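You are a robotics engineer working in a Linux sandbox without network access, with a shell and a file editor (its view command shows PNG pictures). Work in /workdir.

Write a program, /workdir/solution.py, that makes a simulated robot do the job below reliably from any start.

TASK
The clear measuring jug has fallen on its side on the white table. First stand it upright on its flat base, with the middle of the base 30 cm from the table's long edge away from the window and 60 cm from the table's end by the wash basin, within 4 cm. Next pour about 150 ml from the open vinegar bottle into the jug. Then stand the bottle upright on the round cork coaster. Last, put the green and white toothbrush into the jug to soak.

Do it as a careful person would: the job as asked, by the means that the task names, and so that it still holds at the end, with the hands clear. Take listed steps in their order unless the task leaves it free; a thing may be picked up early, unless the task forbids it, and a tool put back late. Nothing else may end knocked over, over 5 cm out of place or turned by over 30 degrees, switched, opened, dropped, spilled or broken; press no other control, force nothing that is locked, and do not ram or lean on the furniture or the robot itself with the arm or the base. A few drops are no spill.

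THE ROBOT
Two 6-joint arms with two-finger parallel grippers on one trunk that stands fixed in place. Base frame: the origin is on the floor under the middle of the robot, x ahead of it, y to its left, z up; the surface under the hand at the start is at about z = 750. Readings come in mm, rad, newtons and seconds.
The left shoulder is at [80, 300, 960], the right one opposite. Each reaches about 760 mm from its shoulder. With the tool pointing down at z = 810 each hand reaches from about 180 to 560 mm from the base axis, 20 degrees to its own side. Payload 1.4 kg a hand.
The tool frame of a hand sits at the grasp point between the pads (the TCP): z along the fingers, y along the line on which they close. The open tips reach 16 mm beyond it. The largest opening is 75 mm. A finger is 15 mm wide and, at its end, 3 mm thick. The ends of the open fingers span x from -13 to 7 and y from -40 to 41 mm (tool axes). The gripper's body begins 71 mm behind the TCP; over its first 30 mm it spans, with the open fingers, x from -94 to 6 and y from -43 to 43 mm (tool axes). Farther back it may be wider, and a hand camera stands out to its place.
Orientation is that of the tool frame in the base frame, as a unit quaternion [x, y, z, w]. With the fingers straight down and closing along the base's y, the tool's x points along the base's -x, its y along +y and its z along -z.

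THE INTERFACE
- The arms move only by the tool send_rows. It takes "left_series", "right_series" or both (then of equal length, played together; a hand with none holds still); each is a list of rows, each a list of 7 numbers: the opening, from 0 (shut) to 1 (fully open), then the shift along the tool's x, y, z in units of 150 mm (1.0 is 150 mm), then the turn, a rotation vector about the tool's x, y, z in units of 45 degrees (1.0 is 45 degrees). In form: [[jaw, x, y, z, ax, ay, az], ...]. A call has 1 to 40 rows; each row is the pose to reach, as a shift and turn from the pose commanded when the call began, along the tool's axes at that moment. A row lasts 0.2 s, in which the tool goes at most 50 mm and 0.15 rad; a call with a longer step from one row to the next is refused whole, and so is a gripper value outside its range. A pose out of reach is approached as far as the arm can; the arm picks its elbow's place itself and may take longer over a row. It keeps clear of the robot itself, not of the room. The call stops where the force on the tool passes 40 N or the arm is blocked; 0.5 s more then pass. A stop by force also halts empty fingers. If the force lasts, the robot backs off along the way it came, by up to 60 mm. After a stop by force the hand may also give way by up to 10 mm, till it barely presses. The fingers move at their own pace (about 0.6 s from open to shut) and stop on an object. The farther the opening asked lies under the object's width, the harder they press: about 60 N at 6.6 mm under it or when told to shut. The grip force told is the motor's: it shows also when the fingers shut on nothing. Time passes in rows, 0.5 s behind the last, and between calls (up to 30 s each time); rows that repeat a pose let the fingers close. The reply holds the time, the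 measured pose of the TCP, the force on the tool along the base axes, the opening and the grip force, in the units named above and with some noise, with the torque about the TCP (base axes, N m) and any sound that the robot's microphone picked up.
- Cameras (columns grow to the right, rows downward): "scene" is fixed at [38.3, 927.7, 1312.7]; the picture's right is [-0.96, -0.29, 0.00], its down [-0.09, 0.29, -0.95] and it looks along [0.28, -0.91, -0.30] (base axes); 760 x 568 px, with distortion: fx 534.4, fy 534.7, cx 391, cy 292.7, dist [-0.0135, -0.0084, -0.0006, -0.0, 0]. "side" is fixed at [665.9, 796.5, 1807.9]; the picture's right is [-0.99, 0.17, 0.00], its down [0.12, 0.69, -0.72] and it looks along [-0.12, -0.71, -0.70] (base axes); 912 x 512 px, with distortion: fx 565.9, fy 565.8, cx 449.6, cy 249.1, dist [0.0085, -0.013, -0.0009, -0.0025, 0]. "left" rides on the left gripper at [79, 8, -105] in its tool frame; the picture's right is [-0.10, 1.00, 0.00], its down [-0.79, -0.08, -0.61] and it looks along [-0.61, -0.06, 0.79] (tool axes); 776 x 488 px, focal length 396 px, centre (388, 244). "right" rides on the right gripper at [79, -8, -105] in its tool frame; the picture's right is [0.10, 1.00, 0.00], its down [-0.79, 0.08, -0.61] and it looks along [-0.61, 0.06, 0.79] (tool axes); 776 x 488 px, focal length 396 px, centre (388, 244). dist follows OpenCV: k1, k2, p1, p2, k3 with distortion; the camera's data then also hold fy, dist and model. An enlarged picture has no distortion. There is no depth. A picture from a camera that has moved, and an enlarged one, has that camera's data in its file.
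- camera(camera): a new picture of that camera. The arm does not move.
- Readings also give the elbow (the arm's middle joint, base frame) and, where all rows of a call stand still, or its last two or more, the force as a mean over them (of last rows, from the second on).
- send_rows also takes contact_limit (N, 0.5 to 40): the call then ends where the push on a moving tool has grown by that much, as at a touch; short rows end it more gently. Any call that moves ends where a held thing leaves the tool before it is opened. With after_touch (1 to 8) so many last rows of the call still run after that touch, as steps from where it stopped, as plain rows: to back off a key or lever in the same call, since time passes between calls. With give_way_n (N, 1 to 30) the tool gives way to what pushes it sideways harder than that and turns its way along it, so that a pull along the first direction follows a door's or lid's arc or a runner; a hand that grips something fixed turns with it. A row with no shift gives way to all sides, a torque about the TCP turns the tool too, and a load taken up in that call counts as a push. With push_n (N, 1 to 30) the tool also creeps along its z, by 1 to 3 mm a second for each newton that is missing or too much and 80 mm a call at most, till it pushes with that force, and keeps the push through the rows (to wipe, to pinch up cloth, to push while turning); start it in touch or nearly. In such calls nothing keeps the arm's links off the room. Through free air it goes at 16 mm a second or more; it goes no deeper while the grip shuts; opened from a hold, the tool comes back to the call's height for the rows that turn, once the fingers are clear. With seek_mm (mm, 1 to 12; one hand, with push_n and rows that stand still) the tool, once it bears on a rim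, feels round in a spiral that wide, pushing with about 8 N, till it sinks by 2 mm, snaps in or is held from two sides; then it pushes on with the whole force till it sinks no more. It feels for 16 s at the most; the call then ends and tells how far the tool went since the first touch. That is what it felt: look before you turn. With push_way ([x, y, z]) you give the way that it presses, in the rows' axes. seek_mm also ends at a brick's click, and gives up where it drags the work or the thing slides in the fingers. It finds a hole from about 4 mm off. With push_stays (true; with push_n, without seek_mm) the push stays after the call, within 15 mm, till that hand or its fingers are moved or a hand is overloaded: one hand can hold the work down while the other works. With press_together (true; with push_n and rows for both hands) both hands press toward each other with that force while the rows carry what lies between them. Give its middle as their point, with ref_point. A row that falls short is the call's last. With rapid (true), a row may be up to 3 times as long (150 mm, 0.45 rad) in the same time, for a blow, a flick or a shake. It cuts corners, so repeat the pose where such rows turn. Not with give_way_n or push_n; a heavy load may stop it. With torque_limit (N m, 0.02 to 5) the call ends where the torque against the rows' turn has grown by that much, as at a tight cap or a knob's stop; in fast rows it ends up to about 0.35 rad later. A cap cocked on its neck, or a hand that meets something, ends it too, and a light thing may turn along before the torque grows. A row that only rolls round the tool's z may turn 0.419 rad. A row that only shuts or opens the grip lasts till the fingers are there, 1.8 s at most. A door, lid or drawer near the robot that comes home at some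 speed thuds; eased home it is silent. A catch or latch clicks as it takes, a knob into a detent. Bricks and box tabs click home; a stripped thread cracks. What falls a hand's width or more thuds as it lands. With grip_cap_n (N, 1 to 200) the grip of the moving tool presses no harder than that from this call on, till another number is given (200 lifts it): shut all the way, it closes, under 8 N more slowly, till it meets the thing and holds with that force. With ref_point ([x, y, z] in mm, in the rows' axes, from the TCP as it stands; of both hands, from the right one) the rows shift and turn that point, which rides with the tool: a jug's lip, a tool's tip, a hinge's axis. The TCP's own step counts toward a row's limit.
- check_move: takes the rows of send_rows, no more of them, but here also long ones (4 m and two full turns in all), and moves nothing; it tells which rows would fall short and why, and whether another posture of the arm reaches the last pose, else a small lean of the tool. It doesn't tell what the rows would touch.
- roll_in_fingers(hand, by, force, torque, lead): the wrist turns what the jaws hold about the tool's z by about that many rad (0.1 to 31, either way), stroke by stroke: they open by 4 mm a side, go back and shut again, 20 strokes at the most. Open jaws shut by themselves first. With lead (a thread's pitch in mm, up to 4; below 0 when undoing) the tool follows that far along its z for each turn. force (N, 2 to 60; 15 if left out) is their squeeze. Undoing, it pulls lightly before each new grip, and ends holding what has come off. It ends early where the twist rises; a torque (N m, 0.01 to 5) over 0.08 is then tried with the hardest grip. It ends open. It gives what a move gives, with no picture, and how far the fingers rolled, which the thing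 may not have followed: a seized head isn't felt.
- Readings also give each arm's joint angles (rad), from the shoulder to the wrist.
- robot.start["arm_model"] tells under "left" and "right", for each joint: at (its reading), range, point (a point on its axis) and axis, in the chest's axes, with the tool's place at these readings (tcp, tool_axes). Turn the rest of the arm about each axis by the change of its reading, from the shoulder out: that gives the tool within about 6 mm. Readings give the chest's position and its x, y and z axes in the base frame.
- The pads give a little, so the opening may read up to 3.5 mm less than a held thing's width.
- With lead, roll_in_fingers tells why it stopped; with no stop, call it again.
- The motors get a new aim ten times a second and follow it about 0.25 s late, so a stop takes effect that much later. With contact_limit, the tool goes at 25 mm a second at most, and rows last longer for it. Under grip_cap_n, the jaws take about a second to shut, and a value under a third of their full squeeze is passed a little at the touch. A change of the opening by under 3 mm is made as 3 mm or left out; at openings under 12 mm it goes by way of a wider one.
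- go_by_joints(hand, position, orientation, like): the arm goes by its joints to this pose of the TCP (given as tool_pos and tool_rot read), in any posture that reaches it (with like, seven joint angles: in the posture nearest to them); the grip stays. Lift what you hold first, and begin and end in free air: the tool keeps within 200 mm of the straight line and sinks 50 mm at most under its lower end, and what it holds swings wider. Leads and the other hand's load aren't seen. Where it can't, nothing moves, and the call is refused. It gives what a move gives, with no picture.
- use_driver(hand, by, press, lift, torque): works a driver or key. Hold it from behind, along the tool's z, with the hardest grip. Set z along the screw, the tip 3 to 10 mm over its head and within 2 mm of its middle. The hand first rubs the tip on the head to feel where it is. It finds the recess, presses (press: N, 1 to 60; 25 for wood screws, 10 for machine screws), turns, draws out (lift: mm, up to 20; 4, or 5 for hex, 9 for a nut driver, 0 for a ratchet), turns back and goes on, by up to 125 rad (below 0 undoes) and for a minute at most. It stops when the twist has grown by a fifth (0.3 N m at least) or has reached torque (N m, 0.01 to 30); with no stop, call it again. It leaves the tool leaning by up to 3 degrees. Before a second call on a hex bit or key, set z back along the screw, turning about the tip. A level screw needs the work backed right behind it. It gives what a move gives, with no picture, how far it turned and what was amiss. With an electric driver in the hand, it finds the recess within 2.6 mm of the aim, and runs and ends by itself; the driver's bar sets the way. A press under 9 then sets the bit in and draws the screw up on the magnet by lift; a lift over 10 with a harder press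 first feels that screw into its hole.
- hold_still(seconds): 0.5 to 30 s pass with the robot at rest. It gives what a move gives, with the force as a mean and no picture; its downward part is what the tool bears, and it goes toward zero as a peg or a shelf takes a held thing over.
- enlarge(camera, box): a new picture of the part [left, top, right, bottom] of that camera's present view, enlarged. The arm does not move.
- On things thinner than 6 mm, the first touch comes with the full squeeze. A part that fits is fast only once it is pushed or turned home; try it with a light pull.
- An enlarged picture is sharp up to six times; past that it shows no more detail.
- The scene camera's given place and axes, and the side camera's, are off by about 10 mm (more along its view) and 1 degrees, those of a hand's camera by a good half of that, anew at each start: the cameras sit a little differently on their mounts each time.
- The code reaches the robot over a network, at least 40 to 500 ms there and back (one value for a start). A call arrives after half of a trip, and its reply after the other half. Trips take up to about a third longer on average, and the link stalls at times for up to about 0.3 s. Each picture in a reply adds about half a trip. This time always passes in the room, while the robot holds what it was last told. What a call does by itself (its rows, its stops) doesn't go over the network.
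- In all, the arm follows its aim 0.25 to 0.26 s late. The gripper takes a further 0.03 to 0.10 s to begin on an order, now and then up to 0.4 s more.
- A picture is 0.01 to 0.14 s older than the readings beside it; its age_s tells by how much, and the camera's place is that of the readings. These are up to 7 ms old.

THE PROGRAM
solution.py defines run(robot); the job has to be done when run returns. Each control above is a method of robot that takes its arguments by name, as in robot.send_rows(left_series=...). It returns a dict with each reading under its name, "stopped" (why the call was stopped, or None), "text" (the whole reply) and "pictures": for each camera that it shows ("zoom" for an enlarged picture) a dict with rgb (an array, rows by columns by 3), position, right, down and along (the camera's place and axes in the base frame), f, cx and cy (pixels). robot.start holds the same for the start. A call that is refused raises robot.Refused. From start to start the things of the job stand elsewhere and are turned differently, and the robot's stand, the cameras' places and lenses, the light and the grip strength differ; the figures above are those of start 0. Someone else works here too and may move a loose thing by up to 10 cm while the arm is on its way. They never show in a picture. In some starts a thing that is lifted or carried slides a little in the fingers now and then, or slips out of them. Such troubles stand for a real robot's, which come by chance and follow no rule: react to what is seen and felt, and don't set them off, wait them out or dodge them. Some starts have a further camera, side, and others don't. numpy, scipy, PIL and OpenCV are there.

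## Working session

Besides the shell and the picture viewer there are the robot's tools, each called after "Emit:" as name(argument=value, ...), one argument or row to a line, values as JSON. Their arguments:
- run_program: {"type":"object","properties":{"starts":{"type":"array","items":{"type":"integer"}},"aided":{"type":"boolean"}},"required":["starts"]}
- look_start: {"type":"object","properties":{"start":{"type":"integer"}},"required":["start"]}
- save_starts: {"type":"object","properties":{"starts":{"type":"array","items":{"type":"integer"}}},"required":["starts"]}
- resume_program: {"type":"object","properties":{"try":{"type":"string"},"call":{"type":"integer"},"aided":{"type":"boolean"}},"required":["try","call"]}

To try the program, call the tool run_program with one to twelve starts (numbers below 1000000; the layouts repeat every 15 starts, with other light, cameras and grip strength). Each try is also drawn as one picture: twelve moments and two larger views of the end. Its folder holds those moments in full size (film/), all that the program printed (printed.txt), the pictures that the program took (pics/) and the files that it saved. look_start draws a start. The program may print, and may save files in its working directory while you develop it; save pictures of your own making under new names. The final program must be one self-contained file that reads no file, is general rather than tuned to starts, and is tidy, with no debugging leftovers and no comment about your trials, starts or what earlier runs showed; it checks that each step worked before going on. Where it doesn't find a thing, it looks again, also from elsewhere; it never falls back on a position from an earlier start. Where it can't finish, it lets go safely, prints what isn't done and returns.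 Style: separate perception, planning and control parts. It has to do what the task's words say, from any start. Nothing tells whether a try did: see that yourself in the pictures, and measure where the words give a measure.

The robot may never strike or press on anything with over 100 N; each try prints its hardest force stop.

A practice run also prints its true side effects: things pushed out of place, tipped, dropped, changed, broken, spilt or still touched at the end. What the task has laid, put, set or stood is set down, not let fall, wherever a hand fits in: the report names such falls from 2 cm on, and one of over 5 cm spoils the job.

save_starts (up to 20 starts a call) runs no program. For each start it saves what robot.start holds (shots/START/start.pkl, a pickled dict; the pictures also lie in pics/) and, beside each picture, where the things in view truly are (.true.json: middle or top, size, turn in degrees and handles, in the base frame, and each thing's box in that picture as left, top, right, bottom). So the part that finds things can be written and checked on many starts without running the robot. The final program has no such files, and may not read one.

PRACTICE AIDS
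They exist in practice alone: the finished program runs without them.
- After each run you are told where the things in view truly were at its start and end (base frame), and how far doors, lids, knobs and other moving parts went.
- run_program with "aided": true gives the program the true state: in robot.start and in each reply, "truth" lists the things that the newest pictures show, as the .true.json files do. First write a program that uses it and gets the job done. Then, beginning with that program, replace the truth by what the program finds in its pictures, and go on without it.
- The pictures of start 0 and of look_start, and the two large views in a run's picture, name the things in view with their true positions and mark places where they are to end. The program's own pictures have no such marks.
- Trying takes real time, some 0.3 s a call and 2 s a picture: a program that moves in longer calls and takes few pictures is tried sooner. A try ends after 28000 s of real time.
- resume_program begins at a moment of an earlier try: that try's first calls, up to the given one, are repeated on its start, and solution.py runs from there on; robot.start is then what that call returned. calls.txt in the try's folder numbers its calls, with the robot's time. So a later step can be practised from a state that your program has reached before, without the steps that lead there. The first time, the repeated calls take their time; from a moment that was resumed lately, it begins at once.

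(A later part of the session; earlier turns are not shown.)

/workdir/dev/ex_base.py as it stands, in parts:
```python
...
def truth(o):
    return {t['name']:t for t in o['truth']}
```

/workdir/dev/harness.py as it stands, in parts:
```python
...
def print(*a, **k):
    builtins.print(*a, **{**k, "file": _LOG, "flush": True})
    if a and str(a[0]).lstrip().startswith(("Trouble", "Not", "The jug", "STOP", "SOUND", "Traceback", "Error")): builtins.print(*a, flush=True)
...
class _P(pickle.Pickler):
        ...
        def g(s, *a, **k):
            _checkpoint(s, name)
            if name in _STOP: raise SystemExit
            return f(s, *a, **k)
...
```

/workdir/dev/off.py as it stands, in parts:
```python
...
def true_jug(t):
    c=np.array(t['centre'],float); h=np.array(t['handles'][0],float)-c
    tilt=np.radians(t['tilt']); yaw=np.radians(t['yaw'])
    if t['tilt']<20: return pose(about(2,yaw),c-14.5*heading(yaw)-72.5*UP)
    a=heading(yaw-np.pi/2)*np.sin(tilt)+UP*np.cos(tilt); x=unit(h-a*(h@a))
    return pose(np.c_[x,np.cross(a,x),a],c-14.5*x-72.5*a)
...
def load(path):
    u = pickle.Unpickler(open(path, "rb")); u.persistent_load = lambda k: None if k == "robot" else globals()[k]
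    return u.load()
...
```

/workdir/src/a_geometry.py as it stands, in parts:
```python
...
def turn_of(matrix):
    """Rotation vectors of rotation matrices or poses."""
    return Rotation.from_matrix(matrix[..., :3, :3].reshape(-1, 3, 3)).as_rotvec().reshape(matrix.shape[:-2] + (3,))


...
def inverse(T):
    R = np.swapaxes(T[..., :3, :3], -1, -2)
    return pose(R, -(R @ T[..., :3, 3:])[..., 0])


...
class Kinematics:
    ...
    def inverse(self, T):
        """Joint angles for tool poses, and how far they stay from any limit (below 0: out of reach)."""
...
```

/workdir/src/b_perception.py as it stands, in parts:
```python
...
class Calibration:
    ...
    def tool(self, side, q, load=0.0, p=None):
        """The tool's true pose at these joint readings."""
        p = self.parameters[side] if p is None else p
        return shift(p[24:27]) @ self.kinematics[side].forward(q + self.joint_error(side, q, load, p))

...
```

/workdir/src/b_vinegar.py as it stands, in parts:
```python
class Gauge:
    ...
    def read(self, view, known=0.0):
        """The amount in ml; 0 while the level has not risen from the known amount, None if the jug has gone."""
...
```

```bash
cd /workdir; cat dev/t2.py; python3 dev/t2.py 036_start48 jug 56 90 | cut -c1-220; sed -n 56,92p runs/036_start48/calls.txt | cut -c1-200
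```

```text
exec(open('/workdir/dev/off.py').read())
run,word,a,b=sys.argv[1],sys.argv[2],int(sys.argv[3]),int(sys.argv[4])
T=pickle.load(open(f'runs/{run}/truth.pkl','rb')); S={s[0]:s for s in pickle.load(open(f'runs/{run}/sends.pkl','rb'))}
job,_=load(sorted(glob.glob(f'runs/{run}/cp_*.pkl'),key=lambda f:abs(int(f.split('_')[-1][:-4])-a))[0])
for n in range(a,b+1):
    line=f'{n} '
    if n in S:
        _,side,ld,q0,c0,c,q,stop,F,M,op=S[n]; P=job.calibration.tool(side,q,ld); line+=f"{side[0]} {P[:3,3].round()} z{P[:3,2].round(2)} ld{ld:.2f} F{np.round(F)} op{op} {stop or ''}"
    line+=' '.join(f" {t['name'][:7]} {t['centre']} y{t.get('yaw')} t{t.get('tilt')}" for t in T.get(n,[]) if any(w in t['name'] for w in word.split(',')))
    print(line)
56 r [ 329. -303. 1201.] z[ 0.75 -0.01 -0.66] ld0.00 F[-0.  1. -2.] op74.9  measuri [375.0, -128.0, 798.0] y-82.0 t86
57 l [ 275. -150.  900.] z[ 0.58 -0.32 -0.75] ld0.00 F[ 1. -0.  2.] op38.0  measuri [375.0, -128.0, 798.0] y-82.0 t86
58 l [ 275. -151.  900.] z[ 0.58 -0.32 -0.75] ld0.00 F[ 1. -4. -1.] op38.0  measuri [375.0, -128.0, 798.0] y-82.0 t86
59  measuri [375.0, -128.0, 798.0] y-82.0 t86
60  measuri [375.0, -128.0, 798.0] y-82.0 t86
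61 l [ 298. -169.  870.] z[ 0.58 -0.32 -0.75] ld0.00 F[-1.  6.  0.] op38.0  measuri [375.0, -128.0, 798.0] y-82.0 t86
62  measuri [375.0, -128.0, 798.0] y-82.0 t86
63  measuri [375.0, -128.0, 798.0] y-82.0 t86
64 l [ 320. -179.  844.] z[ 0.58 -0.32 -0.75] ld0.00 F[-3.  4.  2.] op38.0  measuri [375.0, -128.0, 798.0] y-82.0 t86
65 l [ 321. -183.  846.] z[ 0.58 -0.34 -0.74] ld0.00 F[-2.  4.  1.] op5.0  measuri [375.0, -131.0, 801.0] y-80.0 t85
66 l [ 320. -184.  847.] z[ 0.58 -0.34 -0.74] ld0.12 F[-1.  2. -1.] op5.0  measuri [375.0, -131.0, 801.0] y-80.0 t85
67 l [ 319. -182.  902.] z[ 0.58 -0.33 -0.75] ld0.12 F[ 0.  1. -4.] op3.6  measuri [364.0, -147.0, 831.0] y-99.0 t65
68  measuri [364.0, -147.0, 831.0] y-99.0 t65
69  measuri [364.0, -147.0, 831.0] y-99.0 t65
70  measuri [596.0, -188.0, 806.0] y-83.0 t78
71 l [ 430. -103.  995.] z[ 0.27 -0.68 -0.68] ld0.00 F[-1.  2. -2.] op0.0 stopped in row 16 (left hand): the held thing left the tool; the commanded pose is now the measured one measuri [610.0, -171.0, 798.0] y-84.0 t86
72  measuri [610.0, -171.0, 798.0] y-84.0 t86
73  measuri [610.0, -171.0, 798.0] y-84.0 t86
74 l [ 430. -104.  995.] z[ 0.27 -0.68 -0.69] ld0.00 F[-0.  0.  0.] op38.0  measuri [610.0, -171.0, 798.0] y-84.0 t86
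75 l [ 413.  -63. 1035.] z[ 0.27 -0.68 -0.68] ld0.00 F[ 4. -4.  3.] op38.0  measuri [610.0, -171.0, 798.0] y-84.0 t86
76 l [ 325.  299. 1203.] z[ 0.75 -0.   -0.67] ld0.00 F[ 0. -1. -3.] op74.9  measuri [610.0, -171.0, 798.0] y-84.0 t86
77 r [ 417. -157. 1021.] z[ 0.31  0.08 -0.95] ld0.00 F[-3. -3. -0.] op74.9  measuri [610.0, -171.0, 798.0] y-84.0 t86
78 r [ 416. -159. 1018.] z[ 0.31  0.08 -0.95] ld0.00 F[3. 2. 3.] op74.9  measuri [610.0, -171.0, 798.0] y-84.0 t86
79  measuri [610.0, -171.0, 798.0] y-84.0 t86
80  measuri [610.0, -171.0, 798.0] y-84.0 t86
81 r [ 319.  -25. 1008.] z[ 0.76 -0.24 -0.61] ld0.00 F[1. 3. 2.] op74.9  measuri [610.0, -171.0, 798.0] y-84.0 t86
82 r [ 318.  -27. 1005.] z[ 0.75 -0.24 -0.61] ld0.00 F[ 1.  5. -0.] op74.9  measuri [610.0, -171.0, 798.0] y-84.0 t86
83  measuri [610.0, -171.0, 798.0] y-84.0 t86
84  measuri [610.0, -171.0, 798.0] y-84.0 t86
85 r [ 326. -301. 1198.] z[ 0.73 -0.   -0.68] ld0.00 F[ 1.  0. -3.] op74.9  measuri [610.0, -171.0, 798.0] y-84.0 t86
86 l [ 196.  147. 1043.] z[ 0.19 -0.19 -0.96] ld0.00 F[ 1. -3.  4.] op74.9  measuri [610.0, -171.0, 798.0] y-84.0 t86
87 l [ 196.  147. 1042.] z[ 0.19 -0.19 -0.96] ld0.00 F[-1.  1. -2.] op74.9  measuri [610.0, -171.0, 798.0] y-84.0 t86
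88  measuri [610.0, -171.0, 798.0] y-84.0 t86
89  measuri [610.0, -171.0, 798.0] y-84.0 t86
90 l [ 327.  300. 1202.] z[ 0.75 -0.   -0.67] ld0.00 F[-0.  0. -0.] op74.9  measuri [610.0, -171.0, 798.0] y-84.0 t86
56 106.2 s send_rows
57 141.9 s send_rows
58 143.4 s send_rows
59 144.6 s hold_still
60 144.9 s camera
61 148.3 s send_rows
62 149.5 s hold_still
63 149.7 s camera
64 153.7 s send_rows
65 155.7 s send_rows
66 157.5 s send_rows
67 160.2 s send_rows
68 161.3 s hold_still
69 161.6 s camera
70 166.9 s send_rows
71 167.9 s go_by_joints
72 169.1 s hold_still
73 169.3 s camera
74 171.5 s send_rows
75 173.9 s send_rows
76 178.4 s send_rows
77 183.2 s send_rows
78 184.2 s send_rows
79 185.4 s hold_still
80 185.6 s camera
81 190.5 s send_rows
82 191.4 s send_rows
83 192.6 s hold_still
84 192.8 s camera
85 202.6 s send_rows
86 206.2 s send_rows
87 207.2 s send_rows
88 208.4 s hold_still
89 208.7 s camera
90 215.2 s send_rows
91 220.0 s send_rows
92 221.0 s send_rows
```

```bash
cd /workdir; grep -H "hold jug" runs/0[23]*/log.txt | cut -c1-150 | tail -90
```

```text
runs/026_start16/log.txt:  hold jug [-1.  2.  2.] [2. 0. 0.] 0.28  hold jug [-18.   3.   7.] [ 0. -8. -2.] 0.31 0.48 5.4
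runs/026_start16/log.txt:  hold jug [-5.  2. -2.] [ 2. -0.  1.] 0.43  hold jug [-6.  2. -4.] [ 1. -1.  2.] 0.45 1.43 5.4
runs/026_start18/log.txt:  hold jug [-1.  1.  1.] [ 1.  1. -1.] 0.46  hold jug [-10.   1.  11.] [ 0.  2. -1.] 0.46 0.39 5.1
runs/026_start18/log.txt:  hold jug [-3.  2. -4.] [ 2.  2. -0.] 0.43  hold jug [-3.  1. -4.] [ 2.  1. -0.] 0.43 1.27 5.1
runs/026_start19/log.txt:  hold jug [-1.  1.  1.] [-1. -1. -3.] 0.77  hold jug [-8. -4. 23.] [1. 8. 2.] 0.66 0.45 4.9
runs/026_start19/log.txt:  hold jug [ 0.  2. -2.] [-0. -1. -1.] 0.47  hold jug [-0.  2. -2.] [-1. -1. -1.] 0.47 1.38 4.9
runs/026_start20/log.txt:  hold jug [-1. -2.  7.] [-2.  5.  1.] 0.47  hold jug [-8. -2. 19.] [-1.  6.  0.] 0.46 0.48 4.6
runs/026_start20/log.txt:  hold jug [-3.  0.  1.] [ 0. -2. -1.] 0.29  hold jug [10.  0. 18.] [-0. -2. -0.] 0.48 1.41 3.0
runs/026_start21/log.txt:  hold jug [-4.  0.  7.] [ 2.  0. -1.] 0.46  hold jug [-11.  -1.  14.] [ 1.  1. -2.] 0.45 0.51 4.9
runs/026_start21/log.txt:  hold jug [ 1.  4. -1.] [ 2. -0.  1.] 0.45  hold jug [ 2.  3. -2.] [ 2. -1.  1.] 0.46 1.39 4.9
runs/027_start22/log.txt:  hold jug [ 1.  2. -1.] [-1. -1. -1.] 0.42  hold jug [ 1.  3. -1.] [-0. -0. -1.] 0.4 0.53 5.2
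runs/027_start22/log.txt:  hold jug [ 2. -0.  0.] [-0.  0. -0.] 0.48  hold jug [ 2. -0.  0.] [-0.  0. -0.] 0.48 1.48 5.2
runs/027_start23/log.txt:  hold jug [-2.  2.  5.] [-2. -0. -2.] 0.6  hold jug [-25.   1.  14.] [ -1. -10.  -2.] 0.45 0.41 5.3
runs/027_start23/log.txt:  hold jug [-1.  1.  2.] [ 0. -1.  1.] 0.49  hold jug [-1.  1.  3.] [ 0. -1.  1.] 0.5 1.34 5.0
runs/027_start24/log.txt:  hold jug [-0. -4.  3.] [ 0. -1. -0.] 0.55  hold jug [-24.   2.  14.] [ -1. -10.  -4.] 0.43 0.42 5.6
runs/027_start24/log.txt:  hold jug [0. 2. 1.] [ 1. -2.  1.] 0.47  hold jug [0. 2. 1.] [ 1. -2.  1.] 0.48 1.36 5.6
runs/027_start26/log.txt:  hold jug [-2. -2.  3.] [-1.  4. -2.] 0.59  hold jug [-8. -1. 11.] [ 0.  4. -0.] 0.57 0.43 5.0
runs/027_start26/log.txt:  hold jug [-5. -0. -2.] [ 2. -0. -1.] 0.51  hold jug [-6. -0. -2.] [ 2.  0. -1.] 0.51 1.37 5.0
runs/027_start27/log.txt:  hold jug [-0.  1. -1.] [ 3. -0. -0.] 0.45  hold jug [-10.  -0.   9.] [2. 0. 0.] 0.39 0.4 5.3
runs/027_start27/log.txt:  hold jug [-5.  1.  1.] [2. 0. 0.] 0.53  hold jug [-4.  1.  2.] [2. 0. 0.] 0.53 1.36 5.3
runs/028_start23/log.txt:  hold jug False [0. 2. 0.] [-2. -1. -3.] 0.63 4.6
runs/028_start23/log.txt:  hold jug True [ 4.  1. -6.] [-2. -4. -2.] 0.49 4.6
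runs/028_start23/log.txt:  hold jug False [-1.  1. -1.] [-1. -0. -0.] 0.58 5.0
runs/028_start23/log.txt:  hold jug True [0. 0. 0.] [-2. -4. -1.] 0.53 4.6
runs/028_start25/log.txt:  hold jug False [-0.  0. -0.] [-2.  1. -3.] 0.57 4.8
runs/028_start25/log.txt:  hold jug True [-1.  4. -3.] [ 1. -3. -0.] 0.54 4.8
runs/028_start28/log.txt:  hold jug False [ 0. -1. -0.] [ 2. -1. -0.] 0.46 5.8
runs/028_start28/log.txt:  hold jug True [ 6.  1. -0.] [-1. -9. -4.] 0.47 3.8
runs/028_start29/log.txt:  hold jug False [-1.  0.  2.] [ 2. -1. -1.] 0.44 5.7
runs/028_start29/log.txt:  hold jug True [-1.  1.  1.] [ 1. -1. -1.] 0.46 5.7
runs/028_start30/log.txt:  hold jug False [0. 1. 3.] [2. 0. 1.] 0.54 5.8
runs/028_start30/log.txt:  hold jug True [-4.  0.  1.] [1. 0. 2.] 0.45 5.8
runs/029_start31/log.txt:  hold jug False [2. 1. 1.] [1. 0. 0.] 0.53 5.1
runs/029_start31/log.txt:  hold jug True [-2.  1. -1.] [ 2. -0.  2.] 0.5 5.1
runs/029_start32/log.txt:  hold jug False [ 1.  2. -0.] [ 1.  0. -0.] 0.41 5.5
runs/029_start32/log.txt:  hold jug True [-3.  1. -1.] [ 2. -0.  1.] 0.43 5.5
runs/029_start32/log.txt:  hold jug False [-2. -1.  1.] [-4. -1. -4.] 0.55 5.7
runs/029_start32/log.txt:  hold jug True [ 0.  1. -5.] [-3. -2. -4.] 0.48 5.7
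runs/029_start33/log.txt:  hold jug False [-0.  1.  1.] [ 1.  1. -1.] 0.48 5.2
runs/029_start33/log.txt:  hold jug True [-3.  3. -2.] [2. 1. 1.] 0.45 5.2
runs/029_start38/log.txt:  hold jug False [1. 2. 1.] [-1. -1. -1.] 0.48 5.3
runs/029_start38/log.txt:  hold jug True [ 0.  2. -0.] [ 1. -2.  1.] 0.5 5.3
runs/029_start44/log.txt:  hold jug False [0. 1. 1.] [ 2. -0. -1.] 0.47 6.0
runs/029_start44/log.txt:  hold jug True [-1.  1.  1.] [ 2. -0. -0.] 0.47 6.0
runs/030_start34/log.txt:  hold jug False [-2.  1.  0.] [-1. -2. -3.] 0.57 4.6
runs/030_start34/log.txt:  hold jug True [-1.  3. -1.] [-1. -1. -4.] 0.47 5.0
runs/030_start35/log.txt:  hold jug False [-1. -2.  3.] [-3.  3. -0.] 0.59 5.0
runs/030_start35/log.txt:  hold jug True [-2.  0. -1.] [-0. -0.  0.] 0.51 5.0
runs/030_start37/log.txt:  hold jug False [1. 2. 1.] [-0. -1. -1.] 0.35 5.5
runs/030_start37/log.txt:  hold jug True [-2.  2.  3.] [-2. -0. -1.] 0.53 5.5
runs/030_start47/log.txt:  hold jug False [-2.  2.  1.] [ 3. -0.  1.] 0.5 5.9
runs/030_start47/log.txt:  hold jug True [-4.  2.  1.] [ 2. -1.  2.] 0.43 5.9
runs/031_start36/log.txt:  hold jug False [ 1.  2. -2.] [ 0. -0. -2.] 0.56 5.3
runs/031_start36/log.txt:  hold jug True [-4.  2.  0.] [ 1. -0.  0.] 0.49 5.1
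runs/031_start39/log.txt:  hold jug False [-1.  1. -1.] [-1.  0. -1.] 0.47 5.2
runs/031_start39/log.txt:  hold jug True [-6.  2. -3.] [ 0.  0. -0.] 0.39 5.2
runs/031_start39/log.txt:  hold jug False [-4. -1.  0.] [ 0. -0.  4.] 0.45 4.1
runs/031_start39/log.txt:  hold jug True [-3. -1. -0.] [ 0. -0.  4.] 0.39 4.1
runs/031_start40/log.txt:  hold jug False [-0.  1.  2.] [-0. -1. -1.] 0.58 4.8
runs/031_start40/log.txt:  hold jug True [-8. -0.  5.] [ 1. -1.  3.] 0.39 4.6
runs/031_start41/log.txt:  hold jug False [-2.  1. -0.] [-0.  0. -2.] 0.42 5.0
runs/031_start41/log.txt:  hold jug True [-2.  1.  2.] [ 0. -4. -3.] 0.45 4.8
runs/031_start42/log.txt:  hold jug False [-2.  2.  1.] [ 1.  0. -1.] 0.68 5.4
runs/031_start42/log.txt:  hold jug True [-2.  3.  2.] [ 2.  0. -1.] 0.58 5.4
runs/035_start102/log.txt:  hold jug False [1. 1. 3.] [ 3. -0.  1.] 0.44 4.7
runs/035_start102/log.txt:  hold jug True [-5.  1.  8.] [  4. -20.   1.] 0.55 4.3
runs/036_start104/log.txt:  hold jug False [-2.  1.  5.] [ 3. -1.  0.] 0.62 5.8
runs/036_start104/log.txt:  hold jug True [-4.  2.  6.] [ 1. -4. -1.] 0.49 5.3
runs/036_start45/log.txt:  hold jug False [-3. -1. -2.] [-4. -0. -4.] 0.45 4.9
runs/036_start45/log.txt:  hold jug True [-3.  0.  2.] [-2. -1. -4.] 0.46 4.9
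runs/036_start46/log.txt:  hold jug False [-1.  1.  1.] [ 1. -0. -1.] 0.43 6.1
runs/036_start46/log.txt:  hold jug True [-2.  1.  0.] [ 1. -0. -0.] 0.45 5.8
runs/036_start48/log.txt:  hold jug False [-1.  1.  2.] [ 4. -0. -1.] 0.44 3.6
runs/036_start48/log.txt:  hold jug False [-8.  0. -4.] [-2. -1.  1.] 0.22 0.0
runs/036_start48/log.txt:  hold jug False [ 9.  4. -1.] [-4.  0.  4.] 0.12 0.0
runs/036_start49/log.txt:  hold jug False [-1.  2.  3.] [-0.  0.  0.] 0.75 4.5
runs/036_start49/log.txt:  hold jug True [-6.  0.  8.] [-2. -1.  0.] 0.45 3.5
runs/036_start49/log.txt:  hold jug False [-2. -2. -2.] [-1. -0.  1.] 0.71 5.1
runs/036_start49/log.txt:  hold jug True [-5. -1. -1.] [ 0. -0.  2.] 0.56 5.1
```

```bash
cd /workdir; cat dev/off.py; cat dev/m1.py; cat dev/harness.py; ls runs/036_start48/pics | head -50; ls runs/036_start48/film
```

```text
import sys,json,glob,pickle,types,time; sys.path.insert(0,'/workdir/dev')
src=''.join(open(f).read() for f in sorted(glob.glob('/workdir/src/[a-e]_*.py')))
exec(compile(src,'sol','exec'),globals())
np.set_printoptions(precision=2,suppress=True,linewidth=200)
def layout(s):
    T={}
    for f in glob.glob(f'/workdir/shots/{s}/pics/*.true.json'):
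        for t in json.load(open(f))['things']: T[t['name']]=t
    return T
def true_jug(t):
    c=np.array(t['centre'],float); h=np.array(t['handles'][0],float)-c
    tilt=np.radians(t['tilt']); yaw=np.radians(t['yaw'])
    if t['tilt']<20: return pose(about(2,yaw),c-14.5*heading(yaw)-72.5*UP)
    a=heading(yaw-np.pi/2)*np.sin(tilt)+UP*np.cos(tilt); x=unit(h-a*(h@a))
    return pose(np.c_[x,np.cross(a,x),a],c-14.5*x-72.5*a)
def true_spray(t):
    b=lathe([0,130,200,235],[1,1,.35,.35],8) if 0 else None
    body=lathe([0,130,200,235],[45,45,16,16],6)*[1,.65,1]
    head=np.array(list(itertools.product(np.arange(-60,45,8),(-12,12),np.arange(200,272,8))))
    return apply(pose(about(2,np.radians(t['yaw'])),[t['centre'][0],t['centre'][1],750]),np.vstack([body+[8,0,0],head+[4,0,0]]))
def plot(x,ys,lo,hi,title='',size=(380,170),grid=10):
    im=np.full((size[1],size[0],3),255,np.uint8); X=lambda x_:(np.asarray(x_)-x[0])/(x[-1]-x[0])*(size[0]-1); Y=lambda y:(hi-np.asarray(y))/(hi-lo)*(size[1]-1)
    for g in np.arange(np.ceil(x[0]/grid)*grid,x[-1],grid): cv2.line(im,(int(X(g)),0),(int(X(g)),size[1]),(220,220,220))
    for g in (0,0.5): cv2.line(im,(0,int(Y(g))),(size[0],int(Y(g))),(220,220,220))
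    for y,c in zip(ys,[(255,0,0),(0,0,255),(0,0,0),(0,160,0)]): cv2.polylines(im,[np.int32(np.c_[X(x),Y(y)])],False,c,1,cv2.LINE_AA)
    cv2.putText(im,title,(size[0]-200,16),0,0.5,(0,0,0)); cv2.rectangle(im,(0,0),(size[0]-1,size[1]-1),0); return im
def sheet(tiles,cols,path='/workdir/view/a.png'):
    tiles=list(tiles)+[np.zeros_like(tiles[0])]*(-len(tiles)%cols); cv2.imwrite(path,np.vstack([np.hstack(tiles[i:i+cols]) for i in range(0,len(tiles),cols)]))
def load(path):
    u = pickle.Unpickler(open(path, "rb")); u.persistent_load = lambda k: None if k == "robot" else globals()[k]
    return u.load()
def draw(v,outline,T,im,col):
    _,px=edge_support(v,outline,T[None],0,14)
    for p in px[0]: cv2.circle(im,(int(round(p[0])),int(round(p[1]))),1,col,-1)
import sys, cv2, numpy as np
run=sys.argv[1]; ims=[]
for n in sys.argv[2:]:
    im=cv2.imread(f'runs/{run}/pics/{n}.png') if '/' not in n else cv2.imread(f'runs/{run}/{n}.png')
    im=cv2.resize(im,(776,488)); im=cv2.convertScaleAbs(im,alpha=min(2.0,150/max(1,np.median(im))))
    cv2.putText(im,n,(5,20),0,0.7,(0,255,255),2); ims.append(im)
while len(ims)%2: ims.append(np.zeros_like(ims[0]))
cv2.imwrite('view/a.png',np.vstack([np.hstack(ims[i:i+2]) for i in range(0,len(ims),2)]))
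# ---- development harness ----
import pickle, os, resource, time, traceback
import builtins
_LOG = open("log.txt", "w")
def print(*a, **k):
    builtins.print(*a, **{**k, "file": _LOG, "flush": True})
    if a and str(a[0]).lstrip().startswith(("Trouble", "Not", "The jug", "STOP", "SOUND", "Traceback", "Error")): builtins.print(*a, flush=True)
class _Counting:
    def __init__(s, robot, n=0): s.r, s.n, s.start, s.Refused, s.t = robot, n, robot.start, robot.Refused, 0
    def __getattr__(s, k):
        f = getattr(s.r, k)
        def call(**kw):
            out = f(**kw); s.n += 1; s.t = out.get("time_s", s.t)
            if out.get("sound"): print("  SOUND", s.n, out["sound"])
            if out.get("truth"): _TRUTH[s.n] = out["truth"]
            return out
        return call
class _P(pickle.Pickler):
    def persistent_id(s, o):
        if isinstance(o, type) and globals().get(o.__name__) is o and o.__module__ == Job.__module__: return o.__name__
        if isinstance(o, _Counting): return "robot"
def _load(path, robot=None):
    u = pickle.Unpickler(open(path, "rb")); u.persistent_load = lambda k: robot if k == "robot" else globals()[k]
    return u.load()
def _save(o, path):
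    with open(path, "wb") as f: _P(f).dump(o)
def _checkpoint(job, name):
    r = job.eyes.robot; _save((job, r.n), f"cp_{r.n}.pkl")
    print(f"== {name}: call {r.n}, t {r.t:.0f}, cpu {time.process_time():.0f}, mem {resource.getrusage(0).ru_maxrss >> 10}", flush=True)
_SENDS, _TRUTH = [], {}
def _patch():
    send, mask = Arm.send, Eyes.mask
    def logged(s, commands, **kw):
        q0, c0 = s.reading, s.kinematics.inverse(s.command)[0]; out = send(s, commands, **kw)
        _SENDS.append((s.robot.n, s.side, s.load, q0, c0, s.kinematics.inverse(commands)[0], s.reading, out, s.reply[s.side + "_contact_force"], s.reply[s.side + "_moment"], s.opening)); return out
    Arm.send = logged
    def masked(s, view):
        mask(s, view); os.makedirs("views", exist_ok=True)
        _save((view, dict(s.scene.poses), {k: (a.pose, a.held, a.holds) for k, a in s.arms.items()}), f"views/{s.robot.n:04d}.pkl")
    Eyes.mask = masked
    def wrap(name):
        f = getattr(Job, name)
        def g(s, *a, **k):
            _checkpoint(s, name)
            if name in _STOP: raise SystemExit
            return f(s, *a, **k)
        setattr(Job, name, g)
    for name in ("stand_jug", "pour", "put_bottle", "soak_brush", "finish"): wrap(name)
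_STOP = []
def _start(robot, path=None):
    _patch(); r = _Counting(robot)
    if path is None: return Job(r)
    job, r.n = _load(path, r)
    return job
def _run(job):
    try:
        job.work(); job.finish()
    except SystemExit: pass
    except Exception: print("Traceback", traceback.format_exc()[-900:])
    finally: _save(_SENDS, "sends.pkl"); _save(_TRUTH, "truth.pkl")
000_left.json
000_left.png
000_right.json
000_right.png
000_scene.json
000_scene.png
000_side.json
000_side.png
015_left.json
015_left.png
019_left.json
019_left.png
022_left.json
022_left.png
028_left.json
028_left.png
032_left.json
032_left.png
035_left.json
035_left.png
039_left.json
039_left.png
043_left.json
043_left.png
048_right.json
048_right.png
052_right.json
052_right.png
055_right.json
055_right.png
059_right.json
059_right.png
063_right.json
063_right.png
067_right.json
067_right.png
070_right.json
070_right.png
077_left.json
077_left.png
081_left.json
081_left.png
088_left.json
088_left.png
093_left.json
093_left.png
101_right.json
101_right.png
106_right.json
106_right.png
00_0s.png
01_23s.png
02_48s.png
03_75s.png
04_106s.png
05_167s.png
06_227s.png
07_291s.png
08_374s.png
09_475s.png
10_597s.png
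11_732s.png
```

```bash
cd /workdir; python3 dev/m1.py 036_start48 077_left 081_left 088_left 093_left
```

```text
(no output)
```

View /workdir/view/a.png

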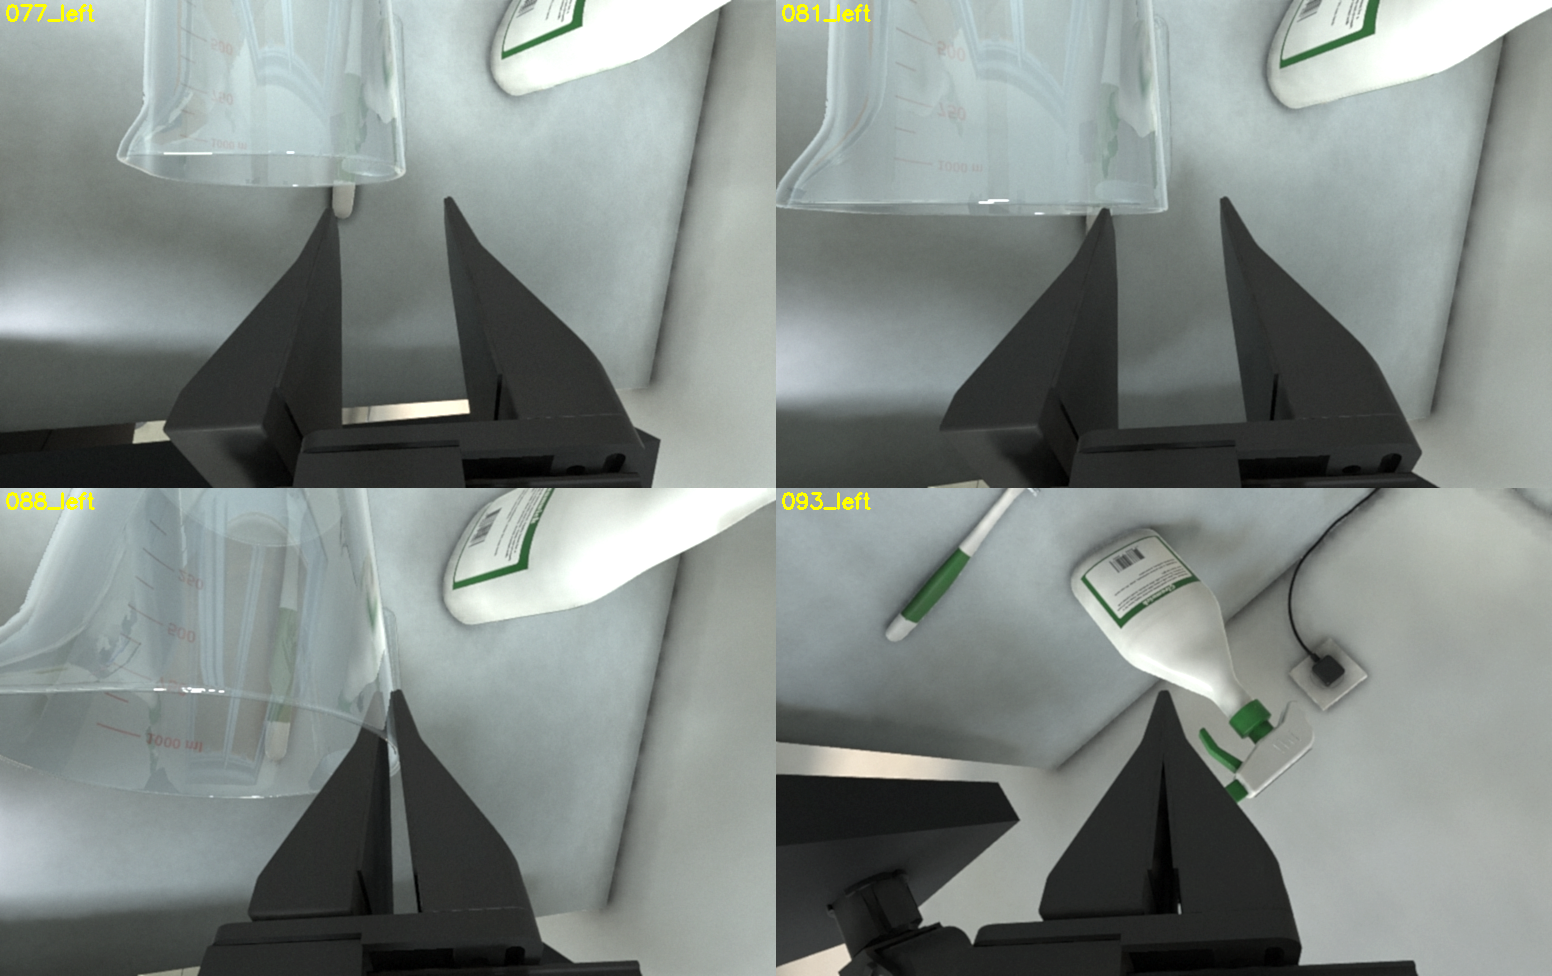

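```bash
cd /workdir; cat > dev/h1.py <<'E'
exec(open('/workdir/dev/off.py').read())
for run in sys.argv[1:]:
    run=run.split('/')[-1]
    try:
        T=pickle.load(open(f'runs/{run}/truth.pkl','rb')); S=pickle.load(open(f'runs/{run}/sends.pkl','rb'))
        cps=sorted(glob.glob(f'runs/{run}/cp_*.pkl'),key=lambda f:int(f.split('_')[-1][:-4]))
        job,_=load(cps[min(1,len(cps)-1)])
    except Exception as e: print(run,'x',repr(e)[:60]); continue
    if not T: continue
    print(run); first=None; last=None
    for n,side,ld,q0,c0,c,q,stop,F,M,op in S:
        t=[t for t in T.get(n,[]) if 'jug' in t['name']]
        if not t or not (1<op<9): 
            if op>20 and first is not None and side==hs: first=None; print('   released')
            continue
        P=job.calibration.tool(side,q,ld); J=true_jug(t[0]); g=inverse(J)@P
        if np.linalg.norm(g[:3,3])>190: continue
        if first is None: first=g; hs=side; last=None
        d=np.degrees(turn_of(inverse(first)@g))
        line=f"  {n} {side[0]} op{op} place {np.degrees(np.arctan2(g[1,3],g[0,3])):.0f} r {np.hypot(g[0,3],g[1,3]):.0f} z {g[2,3]:.0f} slant {np.degrees(np.arccos(-g[2,2])):.0f} tilt {t[0]['tilt']} closeup {abs(P[2,1]):.2f} turned {d.round()}"
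        if last is None or np.abs(d-last).max()>3: print(line); last=d
E
python3 dev/h1.py runs/03[56]_* runs/031* runs/030* runs/029* runs/028* 2>&1 | cut -c1-160
```

```text
035_start102
  69 l op5.1 place 77 r 46 z 124 slant 54 tilt 86 closeup 0.57 turned [0. 0. 0.]
  71 l op4.7 place 77 r 53 z 127 slant 29 tilt 68 closeup 0.57 turned [ 3. 27. -3.]
  74 l op4.3 place 82 r 107 z 91 slant 66 tilt 20 closeup 0.06 turned [19. -7. -5.]
  83 l op4.3 place 80 r 78 z 135 slant 35 tilt 1 closeup 0.02 turned [-4. 19.  4.]
   released
036_start104
  65 l op5.8 place 90 r 57 z 135 slant 51 tilt 85 closeup 0.89 turned [0. 0. 0.]
  71 l op5.3 place 94 r 60 z 134 slant 55 tilt 3 closeup 0.04 turned [-1. -4.  3.]
  80 l op5.3 place 91 r 59 z 134 slant 51 tilt 1 closeup 0.03 turned [-1. -0.  3.]
   released
036_start45
  65 l op5.6 place 41 r 62 z 143 slant 55 tilt 86 closeup 0.31 turned [0. 0. 0.]
  67 l op4.9 place 40 r 63 z 144 slant 51 tilt 82 closeup 0.31 turned [2. 4. 1.]
  70 l op4.9 place 42 r 50 z 134 slant 55 tilt 2 closeup 0.05 turned [2. 1. 3.]
   released
036_start46
  65 l op6.1 place 86 r 59 z 133 slant 50 tilt 81 closeup 0.87 turned [0. 0. 0.]
  70 l op6.1 place 92 r 56 z 132 slant 55 tilt 0 closeup 0.06 turned [-1. -4.  3.]
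   released
036_start48
  65 l op5.0 place 57 r 60 z 138 slant 55 tilt 85 closeup 0.55 turned [0. 0. 0.]
  67 l op3.6 place 54 r 67 z 136 slant 28 tilt 65 closeup 0.55 turned [ 5. 27.  1.]
   released
036_start49
  65 l op4.5 place 51 r 64 z 142 slant 45 tilt 86 closeup 0.44 turned [0. 0. 0.]
  70 l op4.5 place 67 r 49 z 142 slant 56 tilt 49 closeup 0.69 turned [ -1. -11.   5.]
  71 l op3.5 place 69 r 50 z 137 slant 45 tilt 4 closeup 0.05 turned [-1. -0.  2.]
   released
  158 l op5.1 place 103 r 60 z 129 slant 45 tilt 1 closeup 0.06 turned [0. 0. 0.]
   released
031_start36
  67 l op5.3 place 60 r 57 z 137 slant 52 tilt 81 closeup 0.58 turned [0. 0. 0.]
  72 l op5.3 place 77 r 52 z 135 slant 59 tilt 47 closeup 0.68 turned [-4. -8.  5.]
  73 l op5.3 place 76 r 58 z 133 slant 55 tilt 1 closeup 0.06 turned [-4. -3.  2.]
   released
031_start39
  69 l op5.2 place 89 r 56 z 138 slant 44 tilt 86 closeup 0.90 turned [0. 0. 0.]
  74 l op5.2 place 100 r 56 z 132 slant 49 tilt 44 closeup 0.64 turned [-0. -6.  2.]
  75 l op5.2 place 93 r 56 z 132 slant 44 tilt 1 closeup 0.05 turned [-1. -1.  2.]
   released
  163 l op4.1 place -137 r 61 z 129 slant 34 tilt 2 closeup 0.06 turned [0. 0. 0.]
   released
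031_start40
  65 l op4.8 place 45 r 62 z 139 slant 44 tilt 86 closeup 0.36 turned [0. 0. 0.]
   released
031_start41
  67 l op5.0 place 96 r 55 z 130 slant 43 tilt 86 closeup 0.89 turned [0. 0. 0.]
  72 l op5.0 place 102 r 66 z 124 slant 49 tilt 43 closeup 0.64 turned [-2. -6.  2.]
  73 l op4.8 place 94 r 70 z 131 slant 44 tilt 3 closeup 0.05 turned [-1. -2.  3.]
  81 l op4.8 place 91 r 67 z 131 slant 41 tilt 0 closeup 0.03 turned [-1.  2.  4.]
   released
031_start42
  65 l op5.4 place 71 r 44 z 121 slant 54 tilt 86 closeup 0.54 turned [0. 0. 0.]
  70 l op5.4 place 76 r 77 z 134 slant 55 tilt 1 closeup 0.06 turned [-4. -1.  1.]
   released
030_start34
  69 l op5.0 place 39 r 65 z 142 slant 44 tilt 86 closeup 0.32 turned [0. 0. 0.]
  74 l op5.0 place 49 r 46 z 141 slant 55 tilt 46 closeup 0.64 turned [ -4. -11.   6.]
  75 l op5.0 place 39 r 48 z 132 slant 45 tilt 2 closeup 0.06 turned [ 1. -0. -0.]
   released
030_start35
  65 l op5.0 place 71 r 59 z 142 slant 44 tilt 86 closeup 0.74 turned [0. 0. 0.]
  70 l op5.0 place 85 r 51 z 137 slant 52 tilt 46 closeup 0.67 turned [-0. -8.  3.]
  71 l op5.0 place 81 r 51 z 132 slant 44 tilt 1 closeup 0.05 turned [-1. -0.  2.]
   released
030_start36
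030_start37
  67 l op5.5 place 104 r 51 z 127 slant 51 tilt 86 closeup 0.97 turned [0. 0. 0.]
  72 l op5.5 place 106 r 64 z 121 slant 55 tilt 41 closeup 0.58 turned [-2. -4. -1.]
   released
030_start47
  66 l op6.0 place 75 r 56 z 142 slant 53 tilt 86 closeup 0.75 turned [0. 0. 0.]
  71 l op5.9 place 89 r 54 z 133 slant 57 tilt 48 closeup 0.69 turned [-2. -5.  1.]
  80 l op5.9 place 87 r 60 z 130 slant 53 tilt 1 closeup 0.08 turned [-2. -1.  0.]
   released
029_start31
  65 l op5.3 place 75 r 59 z 131 slant 52 tilt 81 closeup 0.73 turned [0. 0. 0.]
  70 l op5.1 place 78 r 57 z 135 slant 54 tilt 1 closeup 0.06 turned [-2. -3.  3.]
   released
029_start32
  65 l op5.5 place 77 r 55 z 141 slant 52 tilt 85 closeup 0.76 turned [0. 0. 0.]
  70 l op5.5 place 91 r 53 z 134 slant 58 tilt 47 closeup 0.69 turned [-2. -6.  2.]
  71 l op5.5 place 87 r 62 z 133 slant 54 tilt 1 closeup 0.04 turned [-2. -2.  2.]
   released
  157 l op5.7 place 78 r 63 z 132 slant 55 tilt 2 closeup 0.07 turned [0. 0. 0.]
   released
029_start33
  67 l op5.2 place 57 r 61 z 137 slant 55 tilt 86 closeup 0.55 turned [0. 0. 0.]
   released
029_start38
  65 l op5.3 place 79 r 55 z 136 slant 53 tilt 86 closeup 0.89 turned [0. 0. 0.]
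  70 l op5.3 place 88 r 63 z 128 slant 62 tilt 37 closeup 0.54 turned [ 0. -9.  1.]
  71 l op5.3 place 76 r 62 z 135 slant 54 tilt 2 closeup 0.05 turned [-2. -2.  1.]
   released
029_start44
  65 l op6.0 place 89 r 57 z 133 slant 52 tilt 85 closeup 0.90 turned [0. 0. 0.]
  70 l op6.0 place 97 r 62 z 131 slant 58 tilt 35 closeup 0.52 turned [-1. -6.  0.]
  72 l op6.0 place 91 r 61 z 132 slant 54 tilt 0 closeup 0.05 turned [-2. -3.  0.]
   released
028_start23
  65 l op5.0 place 85 r 54 z 135 slant 52 tilt 84 closeup 0.92 turned [0. 0. 0.]
  70 l op4.6 place 90 r 63 z 130 slant 57 tilt 36 closeup 0.54 turned [-0. -5.  1.]
  71 l op4.6 place 81 r 65 z 133 slant 54 tilt 1 closeup 0.05 turned [-1. -2.  0.]
  79 l op4.0 place 83 r 65 z 134 slant 51 tilt 3 closeup 0.06 turned [1. 1. 1.]
   released
  103 l op5.3 place 73 r 64 z 131 slant 45 tilt 0 closeup 0.08 turned [0. 0. 0.]
  117 l op4.6 place 74 r 65 z 133 slant 41 tilt 0 closeup 0.07 turned [1. 4. 1.]
   released
028_start25
  68 l op5.2 place 43 r 60 z 137 slant 44 tilt 86 closeup 0.34 turned [0. 0. 0.]
   released
028_start28
  67 l op5.8 place 81 r 63 z 137 slant 53 tilt 85 closeup 0.89 turned [0. 0. 0.]
  72 l op4.8 place 90 r 53 z 137 slant 55 tilt 33 closeup 0.50 turned [ 5. -2.  5.]
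  75 l op3.8 place 99 r 50 z 132 slant 55 tilt 10 closeup 0.06 turned [ 8. -1.  6.]
  82 l op3.8 place 87 r 44 z 138 slant 46 tilt 1 closeup 0.01 turned [5. 8. 9.]
   released
028_start29
  65 l op5.7 place 89 r 57 z 135 slant 52 tilt 85 closeup 0.89 turned [0. 0. 0.]
  70 l op5.7 place 94 r 59 z 133 slant 55 tilt 42 closeup 0.64 turned [-2. -4.  1.]
   released
028_start30
  66 l op5.8 place 46 r 59 z 145 slant 56 tilt 87 closeup 0.31 turned [0. 0. 0.]
  71 l op5.8 place 52 r 47 z 141 slant 59 tilt 49 closeup 0.58 turned [-1. -4.  4.]
  72 l op5.8 place 50 r 47 z 134 slant 54 tilt 1 closeup 0.06 turned [-1.  1.  2.]
   released
```

```bash
cd /workdir; python3 dev/t2.py 036_start48 jug 186 215 | cut -c1-200; ls runs/036_start48/pics | grep png | tr '\n' ' '; ls runs/036_start48/views | tr '\n' ' '
```

```text
186  measuri [610.0, -171.0, 798.0] y-84.0 t86
187 l [ 457.   58. 1044.] z[ 0.77 -0.45 -0.45] ld0.00 F[-4.  4. -2.] op38.0  measuri [610.0, -171.0, 798.0] y-84.0 t86
188 l [ 503. -117.  893.] z[ 0.75 -0.61 -0.26] ld0.00 F[-3.  2.  3.] op38.0  measuri [610.0, -171.0, 798.0] y-84.0 t86
189 l [ 503. -117.  893.] z[ 0.75 -0.62 -0.25] ld0.00 F[ 1. -3. -0.] op38.0  measuri [610.0, -171.0, 798.0] y-84.0 t86
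190  measuri [610.0, -171.0, 798.0] y-84.0 t86
191  measuri [610.0, -171.0, 798.0] y-84.0 t86
192 l [ 528. -153.  878.] z[ 0.81 -0.53 -0.26] ld0.00 F[-3.  4.  1.] op38.0  measuri [610.0, -171.0, 798.0] y-84.0 t86
193 l [ 530. -152.  882.] z[ 0.81 -0.53 -0.25] ld0.00 F[ 2. -1. -2.] op38.0  measuri [610.0, -171.0, 798.0] y-84.0 t86
194  measuri [610.0, -171.0, 798.0] y-84.0 t86
195  measuri [610.0, -171.0, 798.0] y-84.0 t86
196 l [ 555. -174.  875.] z[ 0.83 -0.51 -0.25] ld0.00 F[-4.  4.  2.] op38.0  measuri [612.0, -173.0, 798.0] y-83.0 t86
197 l [ 556. -175.  875.] z[ 0.83 -0.51 -0.25] ld0.00 F[-4.  6.  3.] op38.0  measuri [613.0, -173.0, 798.0] y-83.0 t86
198 l [ 557. -175.  876.] z[ 0.83 -0.51 -0.24] ld0.00 F[ 4. -6. -4.] op38.0  measuri [613.0, -173.0, 798.0] y-83.0 t86
199 l [ 556. -175.  875.] z[ 0.83 -0.51 -0.25] ld0.00 F[-1. -0.  2.] op38.0  measuri [613.0, -173.0, 798.0] y-83.0 t86
200 l [ 556. -174.  873.] z[ 0.83 -0.51 -0.25] ld0.00 F[-0.  1.  2.] op0.0  measuri [613.0, -173.0, 798.0] y-83.0 t86
201 l [ 556. -176.  879.] z[ 0.83 -0.51 -0.23] ld0.12 F[ 1. -0. -3.] op0.0  measuri [613.0, -173.0, 798.0] y-83.0 t86
202 l [ 535. -177.  952.] z[ 0.83 -0.52 -0.2 ] ld0.12 F[ 4. -4. -2.] op0.0  measuri [613.0, -173.0, 798.0] y-83.0 t86
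203  measuri [613.0, -173.0, 798.0] y-83.0 t86
204  measuri [613.0, -173.0, 798.0] y-83.0 t86
205 l [ 536. -176.  951.] z[ 0.83 -0.52 -0.2 ] ld0.00 F[-1.  0.  0.] op0.0  measuri [613.0, -173.0, 798.0] y-83.0 t86
206 l [ 536. -176.  951.] z[ 0.83 -0.52 -0.2 ] ld0.00 F[-1.  1.  0.] op38.0  measuri [613.0, -173.0, 798.0] y-83.0 t86
207 l [ 487. -144.  961.] z[ 0.84 -0.51 -0.2 ] ld0.00 F[ 3. -5. -1.] op38.0  measuri [613.0, -173.0, 798.0] y-83.0 t86
208 l [ 327.  300. 1202.] z[ 0.74  0.   -0.67] ld0.00 F[ 1. -2. -1.] op74.9  measuri [613.0, -173.0, 798.0] y-83.0 t86
209 r [ 560. -243. 1023.] z[ 0.5   0.08 -0.87] ld0.00 F[-0. -0.  2.] op74.9  measuri [613.0, -173.0, 798.0] y-83.0 t86
210 r [ 559. -245. 1019.] z[ 0.49  0.08 -0.87] ld0.00 F[2. 0. 2.] op74.9  measuri [613.0, -173.0, 798.0] y-83.0 t86
211  measuri [613.0, -173.0, 798.0] y-83.0 t86
212  measuri [613.0, -173.0, 798.0] y-83.0 t86
213 r [ 515.  -97. 1030.] z[ 0.61 -0.48 -0.63] ld0.00 F[-3. -6. -2.] op74.9  measuri [613.0, -173.0, 798.0] y-83.0 t86
214 r [ 514.  -99. 1024.] z[ 0.6  -0.48 -0.64] ld0.00 F[3. 4. 1.] op74.9  measuri [613.0, -173.0, 798.0] y-83.0 t86
215  measuri [613.0, -173.0, 798.0] y-83.0 t86
000_left.png 000_right.png 000_scene.png 000_side.png 015_left.png 019_left.png 022_left.png 028_left.png 032_left.png 035_left.png 039_left.png 043_left.png 048_right.png 052_right.png 055_right.png 059_right.png 063_right.png 067_right.png 070_right.png 077_left.png 081_left.png 088_left.png 093_left.png 101_right.png 106_right.png 112_left.png 118_right.png 123_right.png 129_left.png 133_left.png 140_right.png 145_right.png 151_left.png 155_left.png 162_right.png 166_right.png 171_right.png 177_left.png 181_left.png 187_left.png 193_right.png 198_left.png 203_left.png 208_right.png 213_right.png 218_left.png 222_left.png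 228_left.png 232_left.png 242_left.png 250_right.png 255_right.png 259_right.png 265_left.png 270_left.png 274_left.png 280_right.png 284_right.png 288_right.png 293_right.png 298_left.png 303_left.png 307_left.png 311_left.png 317_right.png 0011.pkl 0014.pkl 0017.pkl 0021.pkl 0024.pkl 0027.pkl 0030.pkl 0033.pkl 0037.pkl 0040.pkl 0043.pkl 0046.pkl 0049.pkl 0052.pkl 0055.pkl 0060.pkl 0063.pkl 0069.pkl 0073.pkl 0080.pkl 0084.pkl 0089.pkl 0094.pkl 0098.pkl 0103.pkl 0107.pkl 0113.pkl 0117.pkl 0122.pkl 0126.pkl 0132.pkl 0136.pkl 0140.pkl 0145.pkl 0149.pkl 0154.pkl 0159.pkl 0164.pkl 0168.pkl 0173.pkl 0177.pkl 0182.pkl 0186.pkl 0191.pkl 0195.pkl 0204.pkl 0212.pkl 0216.pkl 0220.pkl 0225.pkl 0230.pkl 0234.pkl 0239.pkl 0243.pkl 0247.pkl 0251.pkl 0256.pkl 0260.pkl 0264.pkl 0268.pkl 0273.pkl 
```

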